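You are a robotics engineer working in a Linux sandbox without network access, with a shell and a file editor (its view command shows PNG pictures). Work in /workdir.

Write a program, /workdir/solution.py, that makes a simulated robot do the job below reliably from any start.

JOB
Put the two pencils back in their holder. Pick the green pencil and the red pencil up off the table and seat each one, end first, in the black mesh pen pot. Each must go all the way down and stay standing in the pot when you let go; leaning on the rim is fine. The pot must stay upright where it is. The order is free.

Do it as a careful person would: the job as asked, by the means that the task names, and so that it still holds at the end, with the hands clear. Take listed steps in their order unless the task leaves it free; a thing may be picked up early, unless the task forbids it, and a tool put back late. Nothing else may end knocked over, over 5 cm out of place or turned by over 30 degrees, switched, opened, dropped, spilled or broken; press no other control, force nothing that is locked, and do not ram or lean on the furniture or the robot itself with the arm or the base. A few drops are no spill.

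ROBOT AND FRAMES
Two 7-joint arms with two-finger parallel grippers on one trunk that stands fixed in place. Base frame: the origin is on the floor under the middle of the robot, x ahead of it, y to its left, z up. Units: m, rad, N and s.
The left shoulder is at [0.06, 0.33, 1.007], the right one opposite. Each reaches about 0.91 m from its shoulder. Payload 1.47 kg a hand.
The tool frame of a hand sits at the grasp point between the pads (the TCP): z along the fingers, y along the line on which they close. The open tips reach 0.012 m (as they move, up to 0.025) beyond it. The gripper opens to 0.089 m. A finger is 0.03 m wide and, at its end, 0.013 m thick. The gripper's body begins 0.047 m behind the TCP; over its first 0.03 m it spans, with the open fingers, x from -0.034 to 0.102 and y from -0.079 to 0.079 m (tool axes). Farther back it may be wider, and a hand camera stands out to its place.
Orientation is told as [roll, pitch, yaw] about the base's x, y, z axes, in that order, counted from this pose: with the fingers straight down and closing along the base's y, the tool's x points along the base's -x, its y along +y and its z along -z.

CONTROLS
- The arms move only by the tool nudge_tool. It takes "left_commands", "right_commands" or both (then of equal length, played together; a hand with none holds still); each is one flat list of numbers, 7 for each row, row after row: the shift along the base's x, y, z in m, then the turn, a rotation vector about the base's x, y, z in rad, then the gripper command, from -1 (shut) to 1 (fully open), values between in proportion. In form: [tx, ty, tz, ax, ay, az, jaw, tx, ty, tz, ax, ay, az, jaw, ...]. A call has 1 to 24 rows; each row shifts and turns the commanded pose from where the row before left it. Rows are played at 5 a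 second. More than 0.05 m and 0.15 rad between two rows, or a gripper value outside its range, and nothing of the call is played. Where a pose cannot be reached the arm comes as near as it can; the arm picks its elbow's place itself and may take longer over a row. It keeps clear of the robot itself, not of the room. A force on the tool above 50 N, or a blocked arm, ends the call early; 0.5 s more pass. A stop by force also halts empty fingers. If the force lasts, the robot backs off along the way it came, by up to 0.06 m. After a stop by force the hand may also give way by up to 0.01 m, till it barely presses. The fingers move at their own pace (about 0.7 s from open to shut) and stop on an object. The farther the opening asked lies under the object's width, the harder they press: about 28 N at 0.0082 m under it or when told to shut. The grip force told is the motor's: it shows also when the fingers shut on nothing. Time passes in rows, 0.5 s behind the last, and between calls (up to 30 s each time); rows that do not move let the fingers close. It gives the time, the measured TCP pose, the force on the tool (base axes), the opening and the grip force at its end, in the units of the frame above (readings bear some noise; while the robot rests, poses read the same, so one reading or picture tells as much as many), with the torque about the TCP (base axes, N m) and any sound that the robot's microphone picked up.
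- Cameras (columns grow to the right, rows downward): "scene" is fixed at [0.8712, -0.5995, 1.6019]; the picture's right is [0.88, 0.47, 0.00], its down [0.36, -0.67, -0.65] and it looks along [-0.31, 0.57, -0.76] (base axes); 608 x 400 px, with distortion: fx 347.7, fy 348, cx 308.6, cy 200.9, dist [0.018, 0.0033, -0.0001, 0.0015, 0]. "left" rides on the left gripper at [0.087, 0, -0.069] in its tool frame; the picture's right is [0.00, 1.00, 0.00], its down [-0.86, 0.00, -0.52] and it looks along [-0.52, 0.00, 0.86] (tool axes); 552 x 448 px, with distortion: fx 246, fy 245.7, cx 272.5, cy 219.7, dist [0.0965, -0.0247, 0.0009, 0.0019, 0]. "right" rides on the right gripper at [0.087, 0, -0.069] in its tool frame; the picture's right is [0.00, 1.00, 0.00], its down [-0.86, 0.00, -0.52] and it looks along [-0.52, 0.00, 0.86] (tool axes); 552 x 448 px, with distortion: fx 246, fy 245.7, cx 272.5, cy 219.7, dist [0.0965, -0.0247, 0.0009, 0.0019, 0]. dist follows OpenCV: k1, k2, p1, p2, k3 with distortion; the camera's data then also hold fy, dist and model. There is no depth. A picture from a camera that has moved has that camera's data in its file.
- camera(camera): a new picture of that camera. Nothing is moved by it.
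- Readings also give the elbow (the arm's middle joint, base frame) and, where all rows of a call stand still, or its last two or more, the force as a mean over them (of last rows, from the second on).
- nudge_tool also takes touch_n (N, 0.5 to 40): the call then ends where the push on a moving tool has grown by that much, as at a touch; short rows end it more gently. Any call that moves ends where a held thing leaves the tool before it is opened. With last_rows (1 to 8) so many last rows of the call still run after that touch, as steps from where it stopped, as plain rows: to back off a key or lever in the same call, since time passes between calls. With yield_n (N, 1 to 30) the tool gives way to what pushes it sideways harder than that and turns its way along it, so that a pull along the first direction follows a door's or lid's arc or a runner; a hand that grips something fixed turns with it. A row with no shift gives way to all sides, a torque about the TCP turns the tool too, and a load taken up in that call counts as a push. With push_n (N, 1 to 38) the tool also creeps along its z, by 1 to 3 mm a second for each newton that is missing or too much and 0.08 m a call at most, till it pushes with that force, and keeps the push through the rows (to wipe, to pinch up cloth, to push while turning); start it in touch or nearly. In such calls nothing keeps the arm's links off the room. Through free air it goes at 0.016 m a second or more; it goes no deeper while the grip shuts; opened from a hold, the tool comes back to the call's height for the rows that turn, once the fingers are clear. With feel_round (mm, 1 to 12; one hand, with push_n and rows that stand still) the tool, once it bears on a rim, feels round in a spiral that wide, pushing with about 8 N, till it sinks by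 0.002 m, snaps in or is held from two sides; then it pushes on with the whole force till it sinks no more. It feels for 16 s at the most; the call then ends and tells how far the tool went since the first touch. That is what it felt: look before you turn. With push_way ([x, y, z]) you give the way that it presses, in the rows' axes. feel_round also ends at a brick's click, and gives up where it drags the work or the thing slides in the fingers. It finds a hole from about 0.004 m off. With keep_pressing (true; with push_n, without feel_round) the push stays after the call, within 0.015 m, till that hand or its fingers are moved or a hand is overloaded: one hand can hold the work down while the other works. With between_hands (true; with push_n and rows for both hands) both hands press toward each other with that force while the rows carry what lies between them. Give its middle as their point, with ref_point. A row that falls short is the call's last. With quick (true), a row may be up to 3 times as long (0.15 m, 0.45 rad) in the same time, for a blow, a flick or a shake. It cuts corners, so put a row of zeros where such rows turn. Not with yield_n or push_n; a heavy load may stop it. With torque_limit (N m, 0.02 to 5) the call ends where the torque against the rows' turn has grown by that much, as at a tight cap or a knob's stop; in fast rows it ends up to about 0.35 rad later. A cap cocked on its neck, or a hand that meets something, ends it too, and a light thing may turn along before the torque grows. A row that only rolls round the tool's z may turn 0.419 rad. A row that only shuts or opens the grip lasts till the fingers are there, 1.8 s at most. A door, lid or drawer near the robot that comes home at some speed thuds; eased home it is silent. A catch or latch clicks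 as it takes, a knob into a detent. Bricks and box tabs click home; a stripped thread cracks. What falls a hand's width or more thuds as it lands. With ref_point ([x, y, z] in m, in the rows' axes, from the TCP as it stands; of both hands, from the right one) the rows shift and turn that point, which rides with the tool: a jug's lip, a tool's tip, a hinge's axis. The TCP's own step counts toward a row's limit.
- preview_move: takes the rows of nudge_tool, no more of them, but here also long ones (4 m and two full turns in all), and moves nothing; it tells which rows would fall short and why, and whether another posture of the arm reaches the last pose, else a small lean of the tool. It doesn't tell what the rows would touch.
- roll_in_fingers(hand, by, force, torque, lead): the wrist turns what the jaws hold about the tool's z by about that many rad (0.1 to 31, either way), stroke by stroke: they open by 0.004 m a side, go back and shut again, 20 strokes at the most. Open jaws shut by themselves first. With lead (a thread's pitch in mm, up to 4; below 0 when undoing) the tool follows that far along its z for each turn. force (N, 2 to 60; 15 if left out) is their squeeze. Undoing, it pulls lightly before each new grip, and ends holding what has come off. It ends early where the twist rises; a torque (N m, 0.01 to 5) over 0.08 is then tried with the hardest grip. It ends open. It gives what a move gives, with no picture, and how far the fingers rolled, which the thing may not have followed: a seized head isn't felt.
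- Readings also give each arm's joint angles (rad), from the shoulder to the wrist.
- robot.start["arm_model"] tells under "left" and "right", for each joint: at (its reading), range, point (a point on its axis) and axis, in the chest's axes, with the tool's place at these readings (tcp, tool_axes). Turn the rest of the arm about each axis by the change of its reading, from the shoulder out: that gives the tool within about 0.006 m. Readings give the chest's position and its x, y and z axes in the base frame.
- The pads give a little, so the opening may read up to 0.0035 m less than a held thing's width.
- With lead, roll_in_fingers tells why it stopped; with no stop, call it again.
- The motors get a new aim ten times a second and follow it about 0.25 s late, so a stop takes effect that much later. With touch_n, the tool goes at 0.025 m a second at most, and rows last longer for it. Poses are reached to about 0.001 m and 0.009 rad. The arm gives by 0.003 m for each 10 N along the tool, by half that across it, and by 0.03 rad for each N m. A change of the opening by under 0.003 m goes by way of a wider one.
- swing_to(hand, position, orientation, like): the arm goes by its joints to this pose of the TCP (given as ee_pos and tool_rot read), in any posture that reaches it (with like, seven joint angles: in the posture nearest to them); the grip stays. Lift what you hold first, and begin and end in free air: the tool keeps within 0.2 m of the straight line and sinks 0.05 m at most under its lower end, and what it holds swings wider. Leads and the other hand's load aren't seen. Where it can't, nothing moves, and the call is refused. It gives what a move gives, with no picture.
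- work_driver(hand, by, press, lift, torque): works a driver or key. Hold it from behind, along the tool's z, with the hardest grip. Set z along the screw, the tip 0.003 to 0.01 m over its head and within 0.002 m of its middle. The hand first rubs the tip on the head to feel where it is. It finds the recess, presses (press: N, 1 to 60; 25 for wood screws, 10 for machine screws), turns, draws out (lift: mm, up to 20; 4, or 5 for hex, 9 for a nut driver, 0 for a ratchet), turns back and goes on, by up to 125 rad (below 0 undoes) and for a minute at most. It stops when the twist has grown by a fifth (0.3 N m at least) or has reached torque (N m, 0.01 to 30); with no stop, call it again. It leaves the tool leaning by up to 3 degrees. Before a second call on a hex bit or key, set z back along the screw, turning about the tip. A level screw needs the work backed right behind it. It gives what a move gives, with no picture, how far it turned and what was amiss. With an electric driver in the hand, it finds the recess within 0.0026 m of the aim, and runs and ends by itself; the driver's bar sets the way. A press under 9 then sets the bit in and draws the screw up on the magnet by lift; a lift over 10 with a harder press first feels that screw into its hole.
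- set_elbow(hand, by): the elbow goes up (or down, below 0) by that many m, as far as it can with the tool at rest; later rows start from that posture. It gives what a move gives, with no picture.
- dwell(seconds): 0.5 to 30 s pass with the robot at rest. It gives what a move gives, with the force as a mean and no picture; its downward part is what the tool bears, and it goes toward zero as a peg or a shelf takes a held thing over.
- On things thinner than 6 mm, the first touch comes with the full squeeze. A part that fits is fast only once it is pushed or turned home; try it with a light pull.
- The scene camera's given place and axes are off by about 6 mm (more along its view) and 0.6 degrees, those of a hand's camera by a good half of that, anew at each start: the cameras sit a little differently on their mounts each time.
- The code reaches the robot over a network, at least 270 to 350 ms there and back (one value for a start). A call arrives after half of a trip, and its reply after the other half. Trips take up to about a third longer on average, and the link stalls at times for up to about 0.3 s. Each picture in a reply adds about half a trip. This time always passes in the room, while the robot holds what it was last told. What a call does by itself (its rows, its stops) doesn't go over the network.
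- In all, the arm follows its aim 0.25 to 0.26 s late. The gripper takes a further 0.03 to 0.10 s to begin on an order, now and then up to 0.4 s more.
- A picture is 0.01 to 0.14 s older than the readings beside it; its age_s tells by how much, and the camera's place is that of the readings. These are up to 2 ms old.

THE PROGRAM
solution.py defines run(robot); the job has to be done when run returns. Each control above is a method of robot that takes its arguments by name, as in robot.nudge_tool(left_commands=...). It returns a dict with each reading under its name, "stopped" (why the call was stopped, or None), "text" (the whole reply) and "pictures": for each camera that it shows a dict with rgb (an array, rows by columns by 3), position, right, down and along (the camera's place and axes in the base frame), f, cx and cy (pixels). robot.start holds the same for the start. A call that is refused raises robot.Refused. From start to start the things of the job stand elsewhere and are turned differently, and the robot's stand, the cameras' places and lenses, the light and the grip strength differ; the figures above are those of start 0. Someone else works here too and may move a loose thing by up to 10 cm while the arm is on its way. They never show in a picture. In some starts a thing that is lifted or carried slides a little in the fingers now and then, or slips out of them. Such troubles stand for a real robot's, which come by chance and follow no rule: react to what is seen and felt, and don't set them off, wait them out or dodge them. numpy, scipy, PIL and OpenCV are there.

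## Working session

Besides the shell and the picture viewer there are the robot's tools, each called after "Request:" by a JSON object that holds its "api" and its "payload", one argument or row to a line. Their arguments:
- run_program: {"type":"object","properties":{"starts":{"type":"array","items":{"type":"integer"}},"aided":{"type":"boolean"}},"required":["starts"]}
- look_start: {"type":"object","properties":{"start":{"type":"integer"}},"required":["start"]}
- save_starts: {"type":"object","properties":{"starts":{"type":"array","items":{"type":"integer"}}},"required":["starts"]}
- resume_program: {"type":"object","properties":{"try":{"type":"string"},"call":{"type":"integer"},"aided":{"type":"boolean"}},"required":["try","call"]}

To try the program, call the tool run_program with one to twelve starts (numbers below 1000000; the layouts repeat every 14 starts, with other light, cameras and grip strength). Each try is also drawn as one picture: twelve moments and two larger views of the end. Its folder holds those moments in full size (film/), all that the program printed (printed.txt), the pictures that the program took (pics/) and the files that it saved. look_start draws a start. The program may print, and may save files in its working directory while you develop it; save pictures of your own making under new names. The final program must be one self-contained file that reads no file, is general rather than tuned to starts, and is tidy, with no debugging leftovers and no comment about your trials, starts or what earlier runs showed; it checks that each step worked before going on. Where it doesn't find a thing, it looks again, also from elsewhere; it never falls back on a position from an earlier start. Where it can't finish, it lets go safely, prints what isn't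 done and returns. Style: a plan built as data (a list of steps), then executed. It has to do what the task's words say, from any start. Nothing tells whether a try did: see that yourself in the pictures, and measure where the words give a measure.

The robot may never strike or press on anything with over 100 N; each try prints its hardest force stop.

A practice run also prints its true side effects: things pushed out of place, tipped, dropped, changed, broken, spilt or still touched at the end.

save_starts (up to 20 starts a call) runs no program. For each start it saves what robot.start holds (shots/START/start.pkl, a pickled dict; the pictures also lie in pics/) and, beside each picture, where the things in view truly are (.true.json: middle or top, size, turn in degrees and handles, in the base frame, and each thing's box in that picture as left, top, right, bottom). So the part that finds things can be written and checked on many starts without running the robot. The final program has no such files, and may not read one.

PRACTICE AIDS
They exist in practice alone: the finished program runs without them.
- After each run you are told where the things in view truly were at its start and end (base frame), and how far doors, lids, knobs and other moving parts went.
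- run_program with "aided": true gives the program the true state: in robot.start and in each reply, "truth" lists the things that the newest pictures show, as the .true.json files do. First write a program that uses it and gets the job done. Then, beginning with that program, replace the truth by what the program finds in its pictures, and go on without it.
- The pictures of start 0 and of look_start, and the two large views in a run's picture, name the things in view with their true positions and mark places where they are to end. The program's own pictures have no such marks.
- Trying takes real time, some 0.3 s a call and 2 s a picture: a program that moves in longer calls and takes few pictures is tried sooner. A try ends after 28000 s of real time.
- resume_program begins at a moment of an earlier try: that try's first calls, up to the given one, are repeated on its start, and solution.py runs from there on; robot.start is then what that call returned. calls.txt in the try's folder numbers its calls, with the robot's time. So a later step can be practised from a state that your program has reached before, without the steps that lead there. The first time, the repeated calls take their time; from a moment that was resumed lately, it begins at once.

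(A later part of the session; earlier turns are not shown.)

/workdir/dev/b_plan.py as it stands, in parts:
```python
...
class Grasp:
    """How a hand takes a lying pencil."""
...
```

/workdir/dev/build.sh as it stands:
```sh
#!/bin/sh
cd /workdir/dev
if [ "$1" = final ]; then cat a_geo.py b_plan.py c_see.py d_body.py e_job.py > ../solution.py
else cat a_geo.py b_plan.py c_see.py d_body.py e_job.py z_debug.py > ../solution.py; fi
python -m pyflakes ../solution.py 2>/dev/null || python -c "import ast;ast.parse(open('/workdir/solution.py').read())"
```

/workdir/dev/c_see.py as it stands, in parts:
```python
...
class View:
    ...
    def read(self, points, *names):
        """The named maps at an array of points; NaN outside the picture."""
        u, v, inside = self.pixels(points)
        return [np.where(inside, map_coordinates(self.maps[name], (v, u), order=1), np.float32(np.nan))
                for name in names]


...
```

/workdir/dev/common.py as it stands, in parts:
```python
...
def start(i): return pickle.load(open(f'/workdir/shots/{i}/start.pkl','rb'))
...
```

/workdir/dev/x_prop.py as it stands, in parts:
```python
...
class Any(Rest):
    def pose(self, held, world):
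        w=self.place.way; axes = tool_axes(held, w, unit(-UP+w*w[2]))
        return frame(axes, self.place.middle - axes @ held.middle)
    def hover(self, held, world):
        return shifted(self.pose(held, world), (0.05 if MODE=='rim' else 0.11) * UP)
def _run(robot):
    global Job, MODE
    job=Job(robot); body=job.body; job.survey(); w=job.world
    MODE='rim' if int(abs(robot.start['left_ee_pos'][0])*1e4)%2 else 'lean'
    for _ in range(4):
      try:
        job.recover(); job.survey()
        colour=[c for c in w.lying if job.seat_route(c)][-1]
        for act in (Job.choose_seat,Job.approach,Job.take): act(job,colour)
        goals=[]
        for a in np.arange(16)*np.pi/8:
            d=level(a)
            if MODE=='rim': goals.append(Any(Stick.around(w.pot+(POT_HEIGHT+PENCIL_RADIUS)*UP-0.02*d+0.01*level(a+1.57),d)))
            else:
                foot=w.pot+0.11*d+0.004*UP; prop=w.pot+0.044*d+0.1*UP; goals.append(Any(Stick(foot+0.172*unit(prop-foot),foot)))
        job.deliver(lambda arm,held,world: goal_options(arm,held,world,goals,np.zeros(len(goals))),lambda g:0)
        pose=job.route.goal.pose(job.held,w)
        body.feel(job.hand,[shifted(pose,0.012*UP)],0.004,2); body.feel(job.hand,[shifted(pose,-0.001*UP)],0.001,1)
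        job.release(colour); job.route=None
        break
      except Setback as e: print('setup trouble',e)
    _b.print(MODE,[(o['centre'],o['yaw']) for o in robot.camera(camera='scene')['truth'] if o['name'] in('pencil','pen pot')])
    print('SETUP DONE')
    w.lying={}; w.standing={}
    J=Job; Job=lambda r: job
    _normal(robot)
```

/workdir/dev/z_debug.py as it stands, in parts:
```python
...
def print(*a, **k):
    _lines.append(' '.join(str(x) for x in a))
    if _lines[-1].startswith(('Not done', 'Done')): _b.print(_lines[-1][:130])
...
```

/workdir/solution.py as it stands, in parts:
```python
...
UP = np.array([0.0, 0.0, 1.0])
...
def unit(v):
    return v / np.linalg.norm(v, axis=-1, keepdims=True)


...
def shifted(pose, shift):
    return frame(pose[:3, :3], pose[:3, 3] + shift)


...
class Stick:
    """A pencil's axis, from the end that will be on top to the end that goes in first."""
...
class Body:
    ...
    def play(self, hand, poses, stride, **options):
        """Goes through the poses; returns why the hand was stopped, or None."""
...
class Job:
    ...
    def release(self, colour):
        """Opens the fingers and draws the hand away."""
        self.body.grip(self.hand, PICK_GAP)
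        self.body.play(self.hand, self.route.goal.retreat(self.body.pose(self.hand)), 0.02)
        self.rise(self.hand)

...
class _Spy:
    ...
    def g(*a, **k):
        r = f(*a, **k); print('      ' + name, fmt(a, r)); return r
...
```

```bash
cd /workdir/dev; sed -n 175,260p ../runs/013_start56/debug.txt | grep -v "find_" | cut -c1-250; cat ../runs/013_start56/calls.txt | sed -n 85,105p | cut -c1-200
```

```text
      route right Grasp(way=array([0.7668, 0.6419, 0.    ]), tilt=0.35, flip=-1, back=0.04, skew=0.0, depth=0.0) Seat(heading=np.float64(-0.3363821605580076), lean=0.25, aside=0.0)
   [81] t=202.4 swing_to left rows=0 [0.6636, 0.2617, 1.0364] gap 0.0888 0.1 F [0.0, -0.6, 0.2] q [-0.27  0.42  0.23  1.41  0.5   1.32  1.5 ]  
   [82] t=204.3 swing_to right rows=0 [0.7138, -0.2776, 1.039] gap 0.0889 0.2 F [0.5, -0.4, -0.6] q [-0.06  0.41  0.09  1.39  0.2   1.08  2.39]  
   [83] t=206.6 nudge_tool right rows=6 [0.7695, -0.2734, 0.8986] gap 0.0889 0.1 F [-0.3, 0.2, -0.3] q [-0.05  0.71  0.11  1.32  0.19  0.85  2.36]  
   [84] camera right [('cil', [0.756, 0.19, 0.764], -33.0, 0), ('pot', [0.689, 0.055, 0.809], 91.0, 0), ('cil', [0.816, -0.254, 0.764], 40.0, 18)]
   [85] camera left [('cil', [0.756, 0.19, 0.764], -33.0, 0), ('pot', [0.689, 0.055, 0.809], 91.0, 0), ('cil', [0.816, -0.254, 0.764], 40.0, 18)]
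   [86] t=209.8 nudge_tool right rows=3 [0.77, -0.2734, 0.8981] gap 0.0296 0.1 F [-0.2, 0.0, 0.2] q [-0.05  0.72  0.11  1.32  0.19  0.85  2.36]  
   [87] t=211.0 nudge_tool right rows=1 [0.7712, -0.2845, 0.8984] gap 0.0296 0.2 F [0.1, -0.3, -0.3] q [-0.07  0.72  0.11  1.32  0.2   0.84  2.33]  
   [88] t=216.0 nudge_tool right rows=21 [0.7851, -0.2848, 0.8029] gap 0.0296 0.1 F [-0.5, -0.2, 1.0] q [-0.06  0.9   0.11  1.27  0.22  0.72  2.29]  
   [89] camera right [('cil', [0.756, 0.19, 0.764], -33.0, 0), ('pot', [0.689, 0.055, 0.809], 91.0, 0), ('cil', [0.816, -0.254, 0.764], 40.0, 18)]
   [90] camera left [('cil', [0.756, 0.19, 0.764], -33.0, 0), ('pot', [0.689, 0.055, 0.809], 91.0, 0), ('cil', [0.816, -0.254, 0.764], 40.0, 18)]
   [91] t=219.1 nudge_tool right rows=4 [0.7691, -0.2844, 0.8975] gap 0.0296 0.1 F [-0.1, 0.2, 0.6] q [-0.05  0.71  0.09  1.33  0.22  0.85  2.32]  
   [92] t=220.2 nudge_tool right rows=1 [0.7735, -0.2857, 0.8984] gap 0.0296 0.0 F [-0.6, 0.0, -0.8] q [-0.05  0.73  0.09  1.3   0.22  0.86  2.32]  
   [93] t=222.2 nudge_tool right rows=3 [0.7733, -0.2855, 0.898] gap 0.0885 0.0 F [-0.1, 0.0, 0.6] q [-0.05  0.73  0.09  1.3   0.22  0.86  2.32]  
   [94] camera right [('cil', [0.756, 0.19, 0.764], -33.0, 0), ('pot', [0.689, 0.055, 0.809], 91.0, 0), ('cil', [0.816, -0.254, 0.764], 40.0, 18)]
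   [95] camera left [('cil', [0.756, 0.19, 0.764], -33.0, 0), ('pot', [0.689, 0.055, 0.809], 91.0, 0), ('cil', [0.816, -0.254, 0.764], 40.0, 18)]
   [96] t=225.4 nudge_tool right rows=3 [0.7734, -0.2855, 0.8981] gap 0.0301 0.1 F [-0.4, -0.3, 0.3] q [-0.05  0.73  0.09  1.3   0.22  0.86  2.32]  
   [97] t=226.4 nudge_tool right rows=1 [0.7723, -0.285, 0.899] gap 0.0301 0.1 F [0.7, -0.2, 0.3] q [-0.05  0.72  0.09  1.3   0.22  0.86  2.32]  
   [98] t=231.5 nudge_tool right rows=21 [0.7874, -0.286, 0.8044] gap 0.0301 0.0 F [-0.4, 0.0, 0.0] q [-0.07  0.91  0.12  1.26  0.21  0.72  2.29]  
   [99] camera right [('cil', [0.756, 0.19, 0.764], -33.0, 0), ('pot', [0.689, 0.055, 0.809], 91.0, 0), ('cil', [0.816, -0.254, 0.764], 40.0, 18)]
   [100] camera left [('cil', [0.756, 0.19, 0.764], -33.0, 0), ('pot', [0.689, 0.055, 0.809], 91.0, 0), ('cil', [0.816, -0.254, 0.764], 40.0, 18)]
   [101] t=236.6 nudge_tool right rows=18 [0.7857, -0.2838, 0.7888] gap 0.0301 0.2 F [0.9, -0.4, 0.5] q [-0.06  0.93  0.12  1.27  0.21  0.69  2.28] stopped in row 15 (right hand): the force on the tool changed by as much as was asked; the commanded p
   [102] t=238.5 nudge_tool right rows=3 [0.7857, -0.2839, 0.789] gap 0.0065 27.3 F [0.3, 0.1, 0.2] q [-0.06  0.93  0.12  1.27  0.21  0.69  2.28]  
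   [103] t=240.1 nudge_tool right rows=4 [0.7826, -0.2849, 0.8333] gap 0.0065 27.5 F [0.2, -0.6, 0.2] q [-0.06  0.84  0.1   1.29  0.22  0.76  2.3 ]  
   [104] preview every row is in reach
   [105] t=245.9 nudge_tool right rows=22 [0.6381, 0.0712, 0.9953] gap 0.0065 27.4 F [-0.3, 0.5, -0.3] q [ 0.65  0.64  0.17  1.22 -0.75  1.15  1.45]  
   [106] t=249.4 nudge_tool right rows=13 [0.6344, 0.0698, 0.944] gap 0.0065 27.6 F [-0.4, -0.6, 0.0] q [ 0.65  0.65  0.16  1.34 -0.78  1.03  1.52]  
   [107] t=252.7 nudge_tool right rows=12 [0.6327, 0.0673, 0.8975] gap 0.0065 27.6 F [-0.2, -0.2, 0.5] q [ 0.66  0.68  0.13  1.41 -0.83  0.94  1.6 ]  
   [108] t=256.1 nudge_tool right rows=13 [0.6348, 0.0698, 0.8845] gap 0.0065 27.5 F [-0.5, -0.9, -0.4] q [ 0.66  0.72  0.12  1.39 -0.83  0.94  1.62]  
   [109] t=257.8 nudge_tool right rows=3 [0.6347, 0.0697, 0.8842] gap 0.03 0.1 F [-0.1, -0.4, -0.1] q [ 0.66  0.72  0.12  1.39 -0.83  0.93  1.62]  {'heard': 'thud, thud'}
   [110] t=260.0 nudge_tool right rows=6 [0.637, 0.0727, 0.9945] gap 0.03 0.1 F [-0.4, 0.3, 0.8] q [ 0.67  0.64  0.15  1.23 -0.74  1.13  1.45]  
   [111] t=261.8 nudge_tool right rows=3 [0.6371, 0.0725, 0.9945] gap 0.0887 0.0 F [-0.3, -0.5, -0.1] q [ 0.67  0.64  0.15  1.23 -0.74  1.13  1.45]  
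   [112] camera scene [('cil', [0.756, 0.19, 0.764], -33.0, 0), ('pot', [0.689, 0.055, 0.809], 91.0, 0), ('cil', [0.418, 0.023, 0.004], -23.0, 180)]
SETUP DONE
   [113] t=263.9 swing_to left rows=0 [0.6659, 0.2446, 1.0064] gap 0.0888 0.1 F [-0.5, -0.1, -0.6] q [-0.19  0.43  0.22  1.45  0.41  1.24  1.55]  
   [114] t=266.2 swing_to right rows=0 [0.5493, -0.0944, 1.0067] gap 0.0887 0.1 F [1.1, -0.2, 0.0] q [ 0.3  -0.06  0.1   2.15  0.33  0.63  2.52]  
   [115] camera left [('cil', [0.756, 0.19, 0.764], -33.0, 0), ('pot', [0.689, 0.055, 0.809], 91.0, 0), ('cil', [0.418, 0.023, 0.004], -23.0, 180)]
   [116] camera right [('cil', [0.756, 0.19, 0.764], -33.0, 0), ('pot', [0.689, 0.055, 0.809], 91.0, 0)]
   [117] camera scene [('cil', [0.756, 0.19, 0.764], -33.0, 0), ('pot', [0.689, 0.055, 0.809], 91.0, 0)]
   [118] t=279.7 swing_to left rows=0 [0.6889, 0.1748, 1.0057] gap 0.0888 0.1 F [-0.6, 0.7, 0.0] q [ 0.18  0.7   0.05  0.94  0.04  1.52 -1.74]  
   [119] t=282.0 swing_to right rows=0 [0.6694, -0.3137, 1.0063] gap 0.0887 0.0 F [-0.5, 0.8, 0.2] q [ 0.07  0.53 -0.04  1.2  -0.04  1.46  2.29]  
   [120] camera left [('cil', [0.756, 0.19, 0.764], -33.0, 0), ('pot', [0.689, 0.055, 0.809], 91.0, 0), ('cil', [0.418, 0.023, 0.004], -23.0, 180)]
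   [121] camera right [('cil', [0.756, 0.19, 0.764], -33.0, 0), ('pot', [0.689, 0.055, 0.809], 91.0, 0), ('cil', [0.418, 0.023, 0.004], -23.0, 180)]
85 207.5 s camera
86 209.8 s nudge_tool
87 211.0 s nudge_tool
88 216.0 s nudge_tool
89 216.4 s camera
90 216.9 s camera
91 219.1 s nudge_tool
92 220.2 s nudge_tool
93 222.2 s nudge_tool
94 222.6 s camera
95 223.1 s camera
96 225.4 s nudge_tool
97 226.4 s nudge_tool
98 231.5 s nudge_tool
99 231.8 s camera
100 232.4 s camera
101 236.6 s nudge_tool
102 238.5 s nudge_tool
103 240.1 s nudge_tool
104 240.7 s preview_move
105 245.9 s nudge_tool
```

View /workdir/runs/013_start56/film.png

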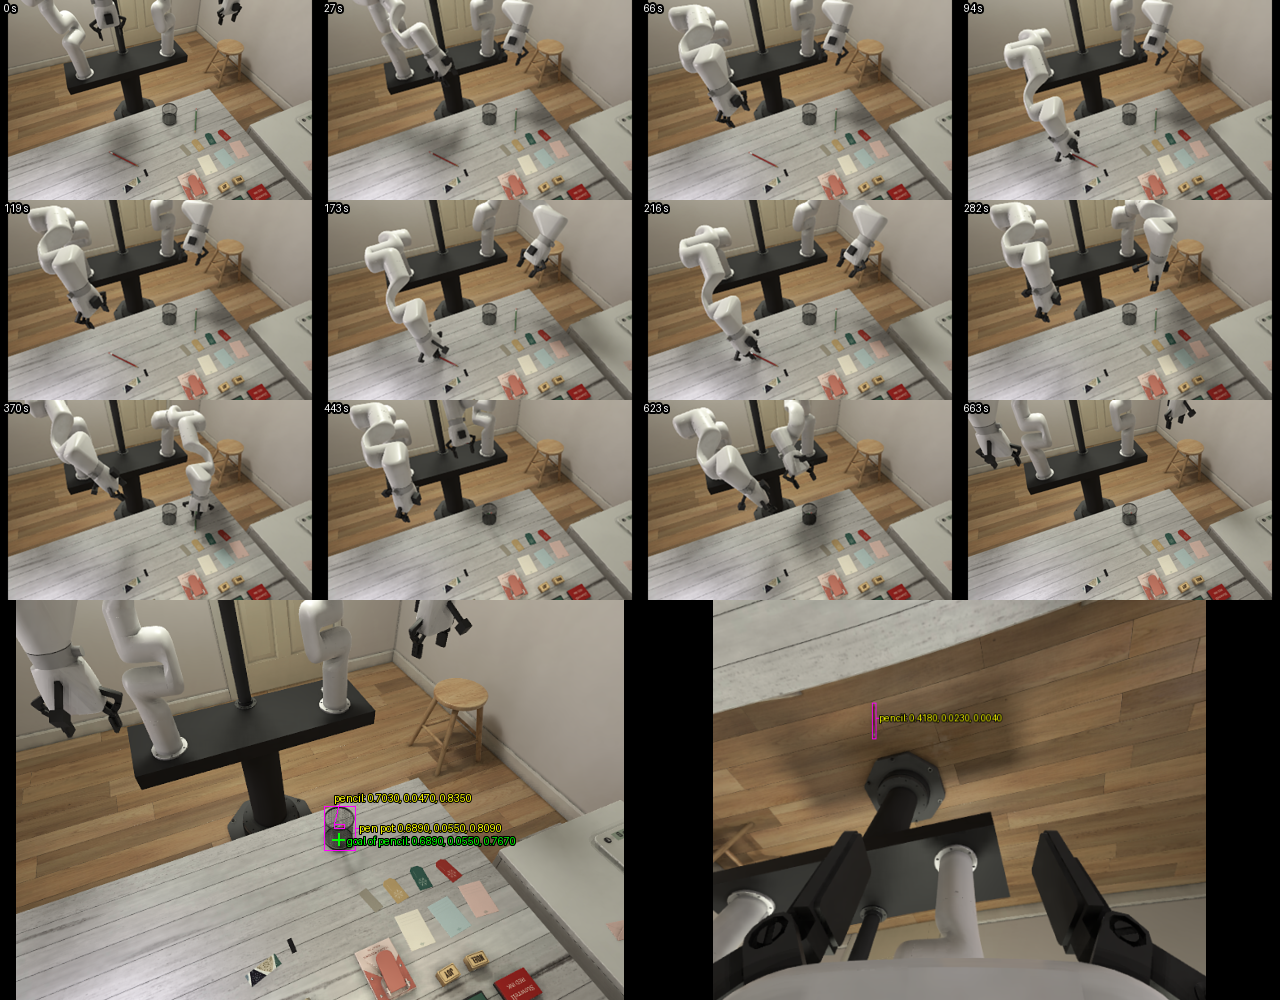

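```bash
cd /workdir/dev; sed -n 85,200p ../runs/013_start59/debug.txt | grep -v "find_lying\|find_pot" | cut -c1-215 | sed -e 's/q \[[^]]*\]//' | head -70
```

```text
SETUP DONE
   [40] t=92.1 swing_to left rows=0 [0.6665, -0.0887, 1.0072] gap 0.0885 0.1 F [-0.5, 0.9, -0.4]   
   [41] t=95.9 swing_to right rows=0 [0.5993, -0.3205, 1.0073] gap 0.0887 0.0 F [-0.1, 0.4, -0.6]   
   [42] camera left [('cil', [0.687, 0.066, 0.764], -54.0, 0), ('pot', [0.784, -0.25, 0.809], 135.0, 0), ('cil', [0.767, -0.238, 0.861], -180.0, 129)]
   [43] camera right [('cil', [0.687, 0.066, 0.764], -54.0, 0), ('pot', [0.784, -0.25, 0.809], 135.0, 0), ('cil', [0.767, -0.238, 0.861], -180.0, 129)]
   [44] camera scene [('cil', [0.687, 0.066, 0.764], -54.0, 0), ('pot', [0.784, -0.25, 0.809], 135.0, 0), ('cil', [0.767, -0.238, 0.861], -180.0, 129)]
      find_at_pot green | standing []  | propped [] 
      find_at_pot red | standing [0.26 0.3 ] [ 0.7649 -0.2411  0.8408] | propped [0.92 0.97 0.96] [ 0.763  -0.2387  0.862 ]
red pencil: choose_seat
      route right Grasp(way=array([ 1.    , -0.0034,  0.    ]), tilt=0.0, flip=1, back=0.027, skew=0.0, depth=0.007) Seat(heading=np.float64(0.3317045637274496), lean=0.25, aside=0.0)
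   [45] t=112.5 swing_to left rows=0 [0.7048, -0.0506, 1.0357] gap 0.0885 0.1 F [0.6, -1.0, -0.2]   
   [46] t=116.3 swing_to right rows=0 [0.6362, -0.2482, 1.1259] gap 0.0887 0.1 F [-0.5, 0.1, 0.3]   
red pencil: approach
   [47] t=118.4 nudge_tool right rows=6 [0.6929, -0.2398, 0.987] gap 0.0887 0.0 F [0.0, -0.3, 0.8]   
   [48] camera right [('cil', [0.687, 0.066, 0.764], -54.0, 0), ('pot', [0.784, -0.25, 0.809], 135.0, 0), ('cil', [0.767, -0.238, 0.861], -180.0, 129)]
   [49] camera left [('cil', [0.687, 0.066, 0.764], -54.0, 0), ('pot', [0.784, -0.25, 0.809], 135.0, 0), ('cil', [0.767, -0.238, 0.861], -180.0, 129)]
      find_again right red [ 0.764  -0.2402  0.862 ] -0
   [50] t=121.8 nudge_tool right rows=3 [0.6927, -0.24, 0.9859] gap 0.0294 0.1 F [-0.1, -0.2, -0.2]   
   [51] t=122.9 nudge_tool right rows=1 [0.692, -0.2423, 0.9859] gap 0.0294 0.0 F [-0.7, -0.2, -0.2]   
   [52] t=128.0 nudge_tool right rows=21 [0.7008, -0.24, 0.8908] gap 0.0294 0.1 F [0.0, -1.1, -0.5]   
   [53] camera right [('cil', [0.687, 0.066, 0.764], -54.0, 0), ('pot', [0.784, -0.25, 0.809], 135.0, 0), ('cil', [0.767, -0.238, 0.861], -180.0, 129)]
   [54] camera left [('cil', [0.687, 0.066, 0.764], -54.0, 0), ('pot', [0.784, -0.25, 0.809], 135.0, 0), ('cil', [0.767, -0.238, 0.861], -180.0, 129)]
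      find_again right red [ 0.761  -0.2401  0.862 ] -0
red pencil: take
   [55] t=132.7 nudge_tool right rows=11 [0.7065, -0.2417, 0.8755] gap 0.0294 0.1 F [-1.0, -0.5, -0.6]   
   [56] t=134.6 nudge_tool right rows=3 [0.7067, -0.2415, 0.8756] gap 0.0074 21.8 F [-0.3, 0.2, -0.4]   
   [57] t=136.3 nudge_tool right rows=4 [0.7046, -0.2411, 0.9208] gap 0.0074 23.0 F [0.0, 0.3, 0.0]   
red pencil: carry
   [58] camera left [('cil', [0.687, 0.066, 0.764], -54.0, 0), ('pot', [0.784, -0.25, 0.809], 135.0, 0), ('cil', [0.765, -0.241, 0.906], 180.0, 129)]
   [59] preview every row is in reach
   [60] t=141.7 nudge_tool right rows=16 [0.7434, -0.2016, 0.9593] gap 0.007 21.5 F [-0.1, -0.1, 0.1]   
   [61] t=145.4 nudge_tool right rows=16 [0.7883, -0.2319, 1.0382] gap 0.0001 17.3 F [0.0, -0.7, 0.1]  stopped in row 15 (right hand): the held thing left the tool; the c
Setback: stopped in row 15 (right hand): the held thing left the tool; the commanded pose is now the measured one
   [62] t=147.1 nudge_tool right rows=3 [0.7882, -0.2318, 1.0382] gap 0.0301 0.1 F [-0.2, 0.1, 0.2]   
   [63] t=149.0 nudge_tool right rows=3 [0.7882, -0.2318, 1.0382] gap 0.0888 0.1 F [-0.6, 0.3, 0.1]   
   [64] t=150.9 swing_to left rows=0 [0.6664, -0.0896, 1.0077] gap 0.0885 0.1 F [0.0, 0.3, 0.9]   
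   [65] t=154.1 swing_to right rows=0 [0.5997, -0.3206, 1.0068] gap 0.0888 0.1 F [-0.2, -0.1, 0.2]   
   [66] camera left [('cil', [0.687, 0.066, 0.764], -54.0, 0), ('pot', [0.784, -0.25, 0.809], 135.0, 0), ('cil', [0.77, -0.352, 0.764], 179.0, 162)]
   [67] camera right [('cil', [0.687, 0.066, 0.764], -54.0, 0), ('pot', [0.784, -0.25, 0.809], 135.0, 0), ('cil', [0.77, -0.352, 0.764], 179.0, 162)]
   [68] camera scene [('cil', [0.687, 0.066, 0.764], -54.0, 0), ('pot', [0.784, -0.25, 0.809], 135.0, 0), ('cil', [0.77, -0.352, 0.764], 179.0, 162)]
      find_at_pot green | standing []  | propped [] 
      find_at_pot red | standing []  | propped [0.68] [ 0.7123 -0.2811  0.8151]
red pencil: choose_seat
      route right Grasp(way=array([ 0.9998, -0.0191,  0.    ]), tilt=0.2, flip=1, back=0.04, skew=0.0, depth=0.0) Seat(heading=np.float64(0.9917045637274496), lean=0.25, aside=0.0)
   [69] t=174.0 swing_to left rows=0 [0.6054, -0.1073, 1.0141] gap 0.0885 0.1 F [0.0, -0.4, 0.1]   
   [70] t=177.9 swing_to right rows=0 [0.6532, -0.3498, 1.0373] gap 0.0888 0.1 F [0.3, 0.4, 0.2]   
red pencil: approach
   [71] t=180.2 nudge_tool right rows=6 [0.7087, -0.3521, 0.8956] gap 0.0888 0.1 F [-0.3, -1.2, 0.6]   
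   [72] camera right [('cil', [0.687, 0.066, 0.764], -54.0, 0), ('pot', [0.784, -0.25, 0.809], 135.0, 0), ('cil', [0.77, -0.352, 0.764], 179.0, 162)]
   [73] camera left [('cil', [0.687, 0.066, 0.764], -54.0, 0), ('pot', [0.784, -0.25, 0.809], 135.0, 0), ('cil', [0.77, -0.352, 0.764], 179.0, 162)]
      find_again right red [ 0.766  -0.3535  0.764 ] -1
   [74] t=183.6 nudge_tool right rows=3 [0.7086, -0.3521, 0.8959] gap 0.0305 0.1 F [-0.1, -0.3, -0.1]   
   [75] t=184.7 nudge_tool right rows=1 [0.7067, -0.3519, 0.8984] gap 0.0305 0.1 F [-0.8, -0.4, 0.3]   
   [76] t=189.8 nudge_tool right rows=21 [0.721, -0.3518, 0.8028] gap 0.0305 0.0 F [0.1, -0.8, 0.0]   
   [77] camera right [('cil', [0.687, 0.066, 0.764], -54.0, 0), ('pot', [0.784, -0.25, 0.809], 135.0, 0), ('cil', [0.77, -0.352, 0.764], 179.0, 162)]
   [78] camera left [('cil', [0.687, 0.066, 0.764], -54.0, 0), ('pot', [0.784, -0.25, 0.809], 135.0, 0), ('cil', [0.77, -0.352, 0.764], 179.0, 162)]
      find_again right red [ 0.764  -0.3533  0.764 ] -1
red pencil: take
   [79] t=194.6 nudge_tool right rows=17 [0.7208, -0.3528, 0.7874] gap 0.0305 0.0 F [0.5, -0.5, 0.5]  stopped in row 12 (right hand): the force on the tool changed by as 
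   [80] t=196.5 nudge_tool right rows=3 [0.7208, -0.3527, 0.7873] gap 0.0066 21.8 F [-0.1, 0.4, -0.1]   
   [81] t=198.2 nudge_tool right rows=4 [0.7174, -0.3525, 0.8326] gap 0.0065 22.0 F [0.4, -0.5, 0.1]   
red pencil: carry
   [82] camera left [('cil', [0.687, 0.066, 0.764], -54.0, 0), ('pot', [0.784, -0.25, 0.809], 135.0, 0), ('cil', [0.767, -0.354, 0.809], 179.0, 142)]
   [83] preview every row is in reach
   [84] t=203.2 nudge_tool right rows=14 [0.7482, -0.28, 0.9687] gap 0.0065 21.9 F [0.3, -0.5, 0.5]   
   [85] t=206.9 nudge_tool right rows=14 [0.789, -0.2537, 1.0285] gap 0.0065 21.8 F [0.3, -0.2, -0.3]   
red pencil: aim
   [86] camera left [('cil', [0.687, 0.066, 0.764], -54.0, 0), ('pot', [0.784, -0.25, 0.809], 135.0, 0), ('cil', [0.805, -0.231, 0.973], -120.0, 87)]
      find_held 0.76 off 0.0460 mid [ 0.0324 -0.      0.0478] prior [ 0.0401 -0.      0.0321]
   [87] camera left [('cil', [0.687, 0.066, 0.764], -54.0, 0), ('pot', [0.784, -0.25, 0.809], 135.0, 0), ('cil', [0.805, -0.231, 0.973], -120.0, 87)]
```

```bash
cd /workdir/dev; cat > t_drop.py <<'EOF'
import re,glob,collections,numpy as np
rows=[]
for d in sorted(glob.glob('/workdir/runs/0*')):
    if int(d.split('/')[-1][:3])<6: continue
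    try: L=open(d+'/debug.txt').read().split('\n')
    except: continue
    cur=None; per=[]
    for l in L:
        m=re.search(r'route (\w+) Grasp.*tilt=([\d.]+), flip=(-?1), back=([\d.]+), skew=(-?[\d.]+).*(Seat|Rest)',l)
        if m: g=m.groups(); cur=None
        m=re.search(r't=([\d.]+) nudge_tool \w+ rows=(\d+) \[([^]]*)\] gap (-?[\d.]+) ([\d.]+)',l)
        if m:
            t,gap,F=float(m[1]),float(m[4]),float(m[5]); p=np.array(eval(m[3]))
            if cur is None and F>10 and 0.004<gap<0.01: cur=dict(g=g,t0=t,p0=p,F=F,gap=gap,drop=None,d=d[-11:]); rows.append(cur); per.append(cur)
            elif cur is not None and cur['drop'] is None and F>10 and gap<0.003: cur['drop']=(round(t-cur['t0'],1),round(p[2]-cur['p0'][2],2),round(np.linalg.norm(p-cur['p0']),2))
            elif cur is not None and F<2: cur['t1']=t; cur=None
    print(d[-11:],' '.join('.' if r['drop'] is None else 'X%s'%(r['drop'],) for r in per).replace('np.float64','').replace('(','').replace(')','').replace(', ','/')) if any(r['drop'] for r in per) else None
for i,n in enumerate(('hand','tilt','flip','back','skew','goal')):
    C=collections.defaultdict(list)
    for r in rows: C[r['g'][i]].append(r['drop'] is not None)
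    print(n,{k:f'{sum(v)}/{len(v)}' for k,v in sorted(C.items())})
EOF
python t_drop.py
```

```text
Traceback (most recent call last):
  File "/workdir/dev/t_drop.py", line 14, in <module>
    if cur is None and F>10 and 0.004<gap<0.01: cur=dict(g=g,t0=t,p0=p,F=F,gap=gap,drop=None,d=d[-11:]); rows.append(cur); per.append(cur)
                                                           ^
NameError: name 'g' is not defined
```

```bash
cd /workdir/dev; sed -i "s/^rows=\[\]/rows=[]; g=('?',)*6/" t_drop.py; python t_drop.py
```

```text
/006_start2 X2.2/0.04/0.04 X1.7/0.05/0.05 X5.7/0.22/0.26 X6.0/0.21/0.22 X13.8/0.22/0.25
/006_start7 X5.1/0.14/0.17 X26.5/0.25/0.31 .
007_start10 . . . X6.7/0.23/0.25 . X1.6/0.05/0.05 .
007_start11 . X6.9/0.19/0.21 X1.7/0.04/0.04 . .
007_start14 X5.1/0.11/0.11 . . X8.8/0.28/0.38 X1.7/0.04/0.04 .
/007_start2 . . X5.4/0.16/0.17 .
007_start20 X18.2/0.16/0.21 X2.3/0.04/0.04 .
008_start21 X6.6/0.23/0.31 X7.2/0.24/0.29 .
008_start24 . X5.1/0.06/0.1 . .
008_start25 . X5.0/0.12/0.13 X6.5/0.25/0.29 X5.1/0.17/0.17 .
008_start27 X6.7/0.18/0.2 . .
008_start28 . . X7.7/0.22/0.27 .
009_start31 . X6.1/0.14/0.18 X5.4/0.18/0.2 .
009_start34 X5.1/0.12/0.13 . X6.1/0.21/0.22 . X5.6/0.17/0.19 X1.6/0.05/0.05 .
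009_start35 X1.7/0.05/0.05 . .
009_start36 X6.2/0.16/0.19 . X5.0/0.12/0.13 X1.7/0.05/0.05 . X7.8/0.11/0.28 .
009_start40 X5.0/0.13/0.15 X1.6/0.04/0.04 . .
010_start50 X1.8/0.04/0.04 X6.1/0.16/0.19 . X5.0/0.08/0.13 . .
010_start52 X5.9/0.15/0.17 X10.3/0.23/0.26 . .
013_start58 X1.9/0.05/0.05 . X6.3/0.2/0.3 . X6.5/0.21/0.22 X1.6/0.04/0.05 . .
013_start59 . X10.8/0.16/0.18 . .
013_start62 . . . . . X6.3/0.2/0.21 X1.7/0.04/0.04 X6.0/0.16/0.18 .
hand {'?': '7/13', 'left': '19/67', 'right': '25/109'}
tilt {'0.0': '19/92', '0.2': '14/45', '0.35': '4/14', '0.5': '4/14', '0.7': '3/9', '0.9': '0/2', '?': '7/13'}
flip {'-1': '32/125', '1': '12/51', '?': '7/13'}
back {'0.027': '2/9', '0.04': '42/166', '0.086': '0/1', '?': '7/13'}
skew {'-0.33': '1/5', '-0.66': '1/2', '0.0': '38/160', '0.33': '2/6', '0.66': '2/3', '?': '7/13'}
goal {'?': '7/13', 'Rest': '1/8', 'Seat': '43/168'}
```

```bash
cd /workdir/dev; python - <<'EOF'
s=open('x_prop.py').read()
s=s.replace("MODE='rim' if int(abs(robot.start['left_ee_pos'][0])*1e4)%2 else 'lean'","MODE='lean'")
s=s.replace("foot=w.pot+0.11*d+0.004*UP; prop=w.pot+0.044*d+0.1*UP; goals.append(Any(Stick(foot+0.172*unit(prop-foot),foot)))",
"foot=w.pot+0.085*d+0.002*UP; prop=w.pot+0.055*d+0.1*UP; goals+=[Any(Stick(foot+0.172*unit(prop-foot),foot))]*int(foot[0]>0.67)")
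s=s.replace("shifted(pose,-0.001*UP)","shifted(pose,-0.012*UP)").replace("else 0.11) * UP","else 0.06) * UP")
s=s.replace("job.release(colour)","body.asked_gap[job.hand]=0.012; body.play(job.hand,[body.pose(job.hand)]*4,1.0); job.release(colour)")
s=s.replace("    J=Job;","    b0=job.bias; job.bias=lambda h,g: b0(h,g)-(12 if abs(g.skew)==1.0 and g.depth==0 and len(job.failed_grasps)<4 else 0)\n    J=Job;")
open('x_prop.py','w').write(s)
EOF
./build.sh; cat x_prop.py >> ../solution.py
```

```text
(no output)
```

Request:
{"api": "run_program", "payload": {
  "starts": [64,66,73,76],
  "aided": true
}}

```text
start 64: the program ran to its end; ended at 267 s after 105 calls; force stops 0; side effects: none; picture: runs/014_start64/film.png
truly, at the start (base frame, m): pencil middle [0.634, 0.236, 0.764], turned -35.0 degrees; pen pot middle [0.78, 0.13, 0.809], turned 24.0 degrees; pencil middle [0.673, -0.357, 0.764], turned -143.0 degrees
truly, at the end (base frame, m): pencil middle [0.796, 0.131, 0.836], turned -154.0 degrees; pen pot middle [0.78, 0.13, 0.809], turned 24.0 degrees; pencil middle [0.794, 0.138, 0.836], turned 25.0 degrees
truly, parts that move: corner rounder lever turns from 0 (shut) to 16 (open) degrees: -0 at the start, -0 to -0 on the way, -0 at the end; punch pliers handle turns from 0 (shut) to 19 (open) degrees: -0 at the start, -0 to -0 on the way, -0 at the end; closure flap turns from 0 (shut) to 178 (open) degrees: 163 at the start, 163 to 163 on the way, 163 at the end; finished flipbook cover turns from 0 (shut) to 160 (open) degrees: -0 at the start, -0 to -0 on the way, -0 at the end; finished flipbook flap turns from -8 (shut) to 150 (open) degrees: -0 at the start, -0 to -0 on the way, -0 at the end; corner rounder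 punch slides from 0 (shut) to 7 (open) mm: -0 at the start, -0 to -0 on the way, -0 at the end
lean [([0.634, 0.236, 0.764], -35.0), ([0.78, 0.13, 0.809], 24.0), ([0.685, 0.061, 0.764], -110.0)]
Done: both pencils stand in the pot.

start 66: the program ran to its end; ended at 592 s after 214 calls; force stops 0; side effects: none; picture: runs/014_start66/film.png
truly, at the start (base frame, m): pencil middle [0.816, 0.239, 0.764], turned 35.0 degrees; pen pot middle [0.861, -0.162, 0.809], turned -10.0 degrees; pencil middle [0.735, -0.225, 0.764], turned -124.0 degrees
truly, at the end (base frame, m): pencil middle [0.88, -0.172, 0.837], turned -163.0 degrees; pen pot middle [0.861, -0.162, 0.809], turned -10.0 degrees; pencil middle [0.876, -0.156, 0.835], turned -175.0 degrees
truly, parts that move: punch pliers handle turns from 0 (shut) to 19 (open) degrees: -0 at the start, -0 to -0 on the way, -0 at the end; corner rounder lever turns from 0 (shut) to 16 (open) degrees: -0 at the start, -0 to -0 on the way, -0 at the end; finished flipbook cover turns from 0 (shut) to 160 (open) degrees: -0 at the start, -0 to -0 on the way, -0 at the end; finished flipbook flap turns from -8 (shut) to 150 (open) degrees: -0 at the start, -0 to -0 on the way, -0 at the end; corner rounder punch slides from 0 (shut) to 7 (open) mm: -0 at the start, -0 to -0 on the way, -0 at the end; red ink pad lid turns from 0 (shut) to 150 (open) degrees: -0 at the start, -0 to -0 on the way, -0 at the end
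lean [([0.816, 0.239, 0.764], 35.0), ([0.861, -0.162, 0.809], -10.0), ([0.725, -0.182, 0.764], -29.0)]
Done: both pencils stand in the pot.

start 73: the program ran to its end; ended at 480 s after 185 calls; force stops 0; side effects: none; picture: runs/014_start73/film.png
truly, at the start (base frame, m): pencil middle [0.687, 0.066, 0.764], turned -54.0 degrees; pen pot middle [0.784, -0.25, 0.809], turned 135.0 degrees; pencil middle [0.765, -0.416, 0.764], turned 94.0 degrees
truly, at the end (base frame, m): pencil middle [0.802, -0.24, 0.838], turned -10.0 degrees; pen pot middle [0.784, -0.25, 0.809], turned 135.0 degrees; pencil middle [0.799, -0.258, 0.835], turned -179.0 degrees
truly, parts that move: punch pliers handle turns from 0 (shut) to 19 (open) degrees: -0 at the start, -0 to -0 on the way, -0 at the end; closure flap turns from 0 (shut) to 178 (open) degrees: 163 at the start, 163 to 163 on the way, 163 at the end; finished flipbook flap turns from -8 (shut) to 150 (open) degrees: -0 at the start, -0 to -0 on the way, -0 at the end; finished flipbook cover turns from 0 (shut) to 160 (open) degrees: -0 at the start, -0 to -0 on the way, -0 at the end; corner rounder lever turns from 0 (shut) to 16 (open) degrees: -0 at the start, -0 to -0 on the way, -0 at the end; corner rounder punch slides from 0 (shut) to 7 (open) mm: -0 at the start, -0 to -0 on the way, -0 at the end
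lean [([0.687, 0.066, 0.764], -54.0), ([0.784, -0.25, 0.809], 135.0), ([0.708, -0.35, 0.764], 92.0)]
Done: both pencils stand in the pot.

start 76: the program ran to its end; ended at 491 s after 195 calls; force stops 0; side effects: none; picture: runs/014_start76/film.png
truly, at the start (base frame, m): pencil middle [0.798, 0.051, 0.764], turned -49.0 degrees; pen pot middle [0.815, -0.165, 0.809], turned -41.0 degrees; pencil middle [0.686, -0.3, 0.764], turned 87.0 degrees
truly, at the end (base frame, m): pencil middle [0.831, -0.149, 0.838], turned 177.0 degrees; pen pot middle [0.815, -0.165, 0.809], turned -41.0 degrees; pencil middle [0.83, -0.163, 0.835], turned -172.0 degrees
truly, parts that move: corner rounder lever turns from 0 (shut) to 16 (open) degrees: -0 at the start, -0 to -0 on the way, -0 at the end; punch pliers handle turns from 0 (shut) to 19 (open) degrees: -0 at the start, -0 to -0 on the way, -0 at the end; finished flipbook cover turns from 0 (shut) to 160 (open) degrees: -0 at the start, -0 to -0 on the way, -0 at the end; finished flipbook flap turns from -8 (shut) to 150 (open) degrees: -0 at the start, -0 to -0 on the way, -0 at the end; closure flap turns from 0 (shut) to 178 (open) degrees: 163 at the start, 163 to 163 on the way, 163 at the end; white flipbook page turns from 0 (shut) to 125 (open) degrees: -0 at the start, -0 to -0 on the way, -0 at the end
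lean [([0.798, 0.051, 0.764], -49.0), ([0.815, -0.165, 0.809], -41.0), ([0.758, -0.283, 0.764], 71.0)]
Done: both pencils stand in the pot.
```

```bash
cd /workdir/dev; for s in 64 66 73 76; do echo == $s; grep -n "setup trouble\|SETUP DONE\|Setback\|   route" ../runs/014_start$s/debug.txt | sed -e 's/np.float64//; s/way=array([^)]*), //; s/Rest(place.*/Rest/' | cut -c1-170; done
```

```text
== 64
40:      route right Grasp(tilt=0.0, flip=-1, back=0.04, skew=0.0, depth=0.0) Seat(heading=(0.5645399710657286), lean=0.25, aside=0.0)
68:SETUP DONE
93:      route right Grasp(tilt=0.5, flip=-1, back=0.027, skew=1.0, depth=0.0) Seat(heading=(0.564177405417613), lean=0.25, aside=0.0)
159:      route left Grasp(tilt=0.5, flip=-1, back=0.04, skew=-1.0, depth=0.0) Seat(heading=(0.3857759986960795), lean=0.2, aside=-0.016)
== 66
41:      route right Grasp(tilt=0.0, flip=-1, back=0.04, skew=0.0, depth=0.0) Seat(heading=(0.20895017319498282), lean=0.25, aside=0.0)
69:SETUP DONE
93:      route right Grasp(tilt=0.5, flip=-1, back=0.04, skew=-1.0, depth=0.0) Seat(heading=(-0.22916309894532272), lean=0.25, aside=0.0)
161:      route left Grasp(tilt=0.5, flip=-1, back=0.086, skew=-1.0, depth=0.0) Rest
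180:Setback: the pencil is not in the fingers
208:      route left Grasp(tilt=0.5, flip=1, back=0.086, skew=-1.0, depth=0.0) Rest
227:Setback: the pencil is not in the fingers
255:      route left Grasp(tilt=0.7, flip=1, back=0.086, skew=-1.0, depth=0.0) Rest
274:Setback: the pencil is not in the fingers
302:      route left Grasp(tilt=0.5, flip=-1, back=0.04, skew=-1.0, depth=0.0) Rest
322:Setback: the pencil is not in the fingers
350:      route left Grasp(tilt=0.2, flip=-1, back=0.04, skew=0.0, depth=0.0) Rest
405:      route right Grasp(tilt=0.0, flip=-1, back=0.04, skew=0.0, depth=0.0) Seat(heading=(0.20989490886924245), lean=0.1, aside=-0.016)
== 73
40:      route right Grasp(tilt=0.0, flip=1, back=0.04, skew=0.0, depth=0.0) Seat(heading=(0.3224291567362838), lean=0.25, aside=0.0)
67:SETUP DONE
91:      route right Grasp(tilt=0.5, flip=-1, back=0.04, skew=1.0, depth=0.0) Seat(heading=(0.757624489297308), lean=0.25, aside=0.0)
111:Setback: stopped in row 3 (right hand): the held thing left the tool; the commanded pose is now the measured one
138:      route right Grasp(tilt=0.0, flip=-1, back=0.04, skew=0.0, depth=0.0) Seat(heading=(0.10242915673628378), lean=0.25, aside=0.0)
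219:      route right Grasp(tilt=0.5, flip=-1, back=0.04, skew=-1.0, depth=0.0) Seat(heading=(-0.5577121021137157), lean=0.1, aside=0.016)
238:Setback: the pencil is not in the fingers
264:      route right Grasp(tilt=0.5, flip=1, back=0.04, skew=-1.0, depth=0.0) Seat(heading=(-0.5515924604109337), lean=0.1, aside=0.016)
282:Setback: the pencil is not in the fingers
308:      route right Grasp(tilt=0.5, flip=-1, back=0.04, skew=-1.0, depth=0.0) Seat(heading=(0.10855608743248897), lean=0.2, aside=0.016)
327:Setback: stopped in row 3 (right hand): the held thing left the tool; the commanded pose is now the measured one
353:      route right Grasp(tilt=0.2, flip=1, back=0.04, skew=0.0, depth=0.0) Seat(heading=(-0.11159246041093365), lean=0.1, aside=0.016)
== 76
40:      route right Grasp(tilt=0.0, flip=-1, back=0.04, skew=0.0, depth=0.0) Seat(heading=(0.22062003966159183), lean=0.25, aside=0.0)
86:SETUP DONE
110:      route right Grasp(tilt=0.5, flip=1, back=0.04, skew=-1.0, depth=0.0) Seat(heading=(0.8806200396615919), lean=0.25, aside=0.0)
130:Setback: the pencil is not in the fingers
157:      route right Grasp(tilt=0.5, flip=-1, back=0.04, skew=-1.0, depth=0.0) Seat(heading=(0.8806200396615919), lean=0.25, aside=0.0)
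176:Setback: the pencil is not in the fingers
203:      route right Grasp(tilt=0.5, flip=1, back=0.04, skew=1.0, depth=0.0) Seat(heading=(-0.4393799603384082), lean=0.25, aside=0.0)
223:Setback: stopped in row 3 (right hand): the held thing left the tool; the commanded pose is now the measured one
250:      route right Grasp(tilt=0.7, flip=1, back=0.04, skew=-1.0, depth=0.0) Seat(heading=(0.6576677052337884), lean=0.25, aside=0.0)
269:Setback: the pencil is not in the fingers
296:      route right Grasp(tilt=0.0, flip=-1, back=0.04, skew=0.0, depth=0.0) Seat(heading=(0.22062003966159183), lean=0.25, aside=0.0)
364:      route left Grasp(tilt=0.2, flip=-1, back=0.04, skew=0.0, depth=0.0) Seat(heading=(-0.13618872910435104), lean=0.1, aside=0.016)
```

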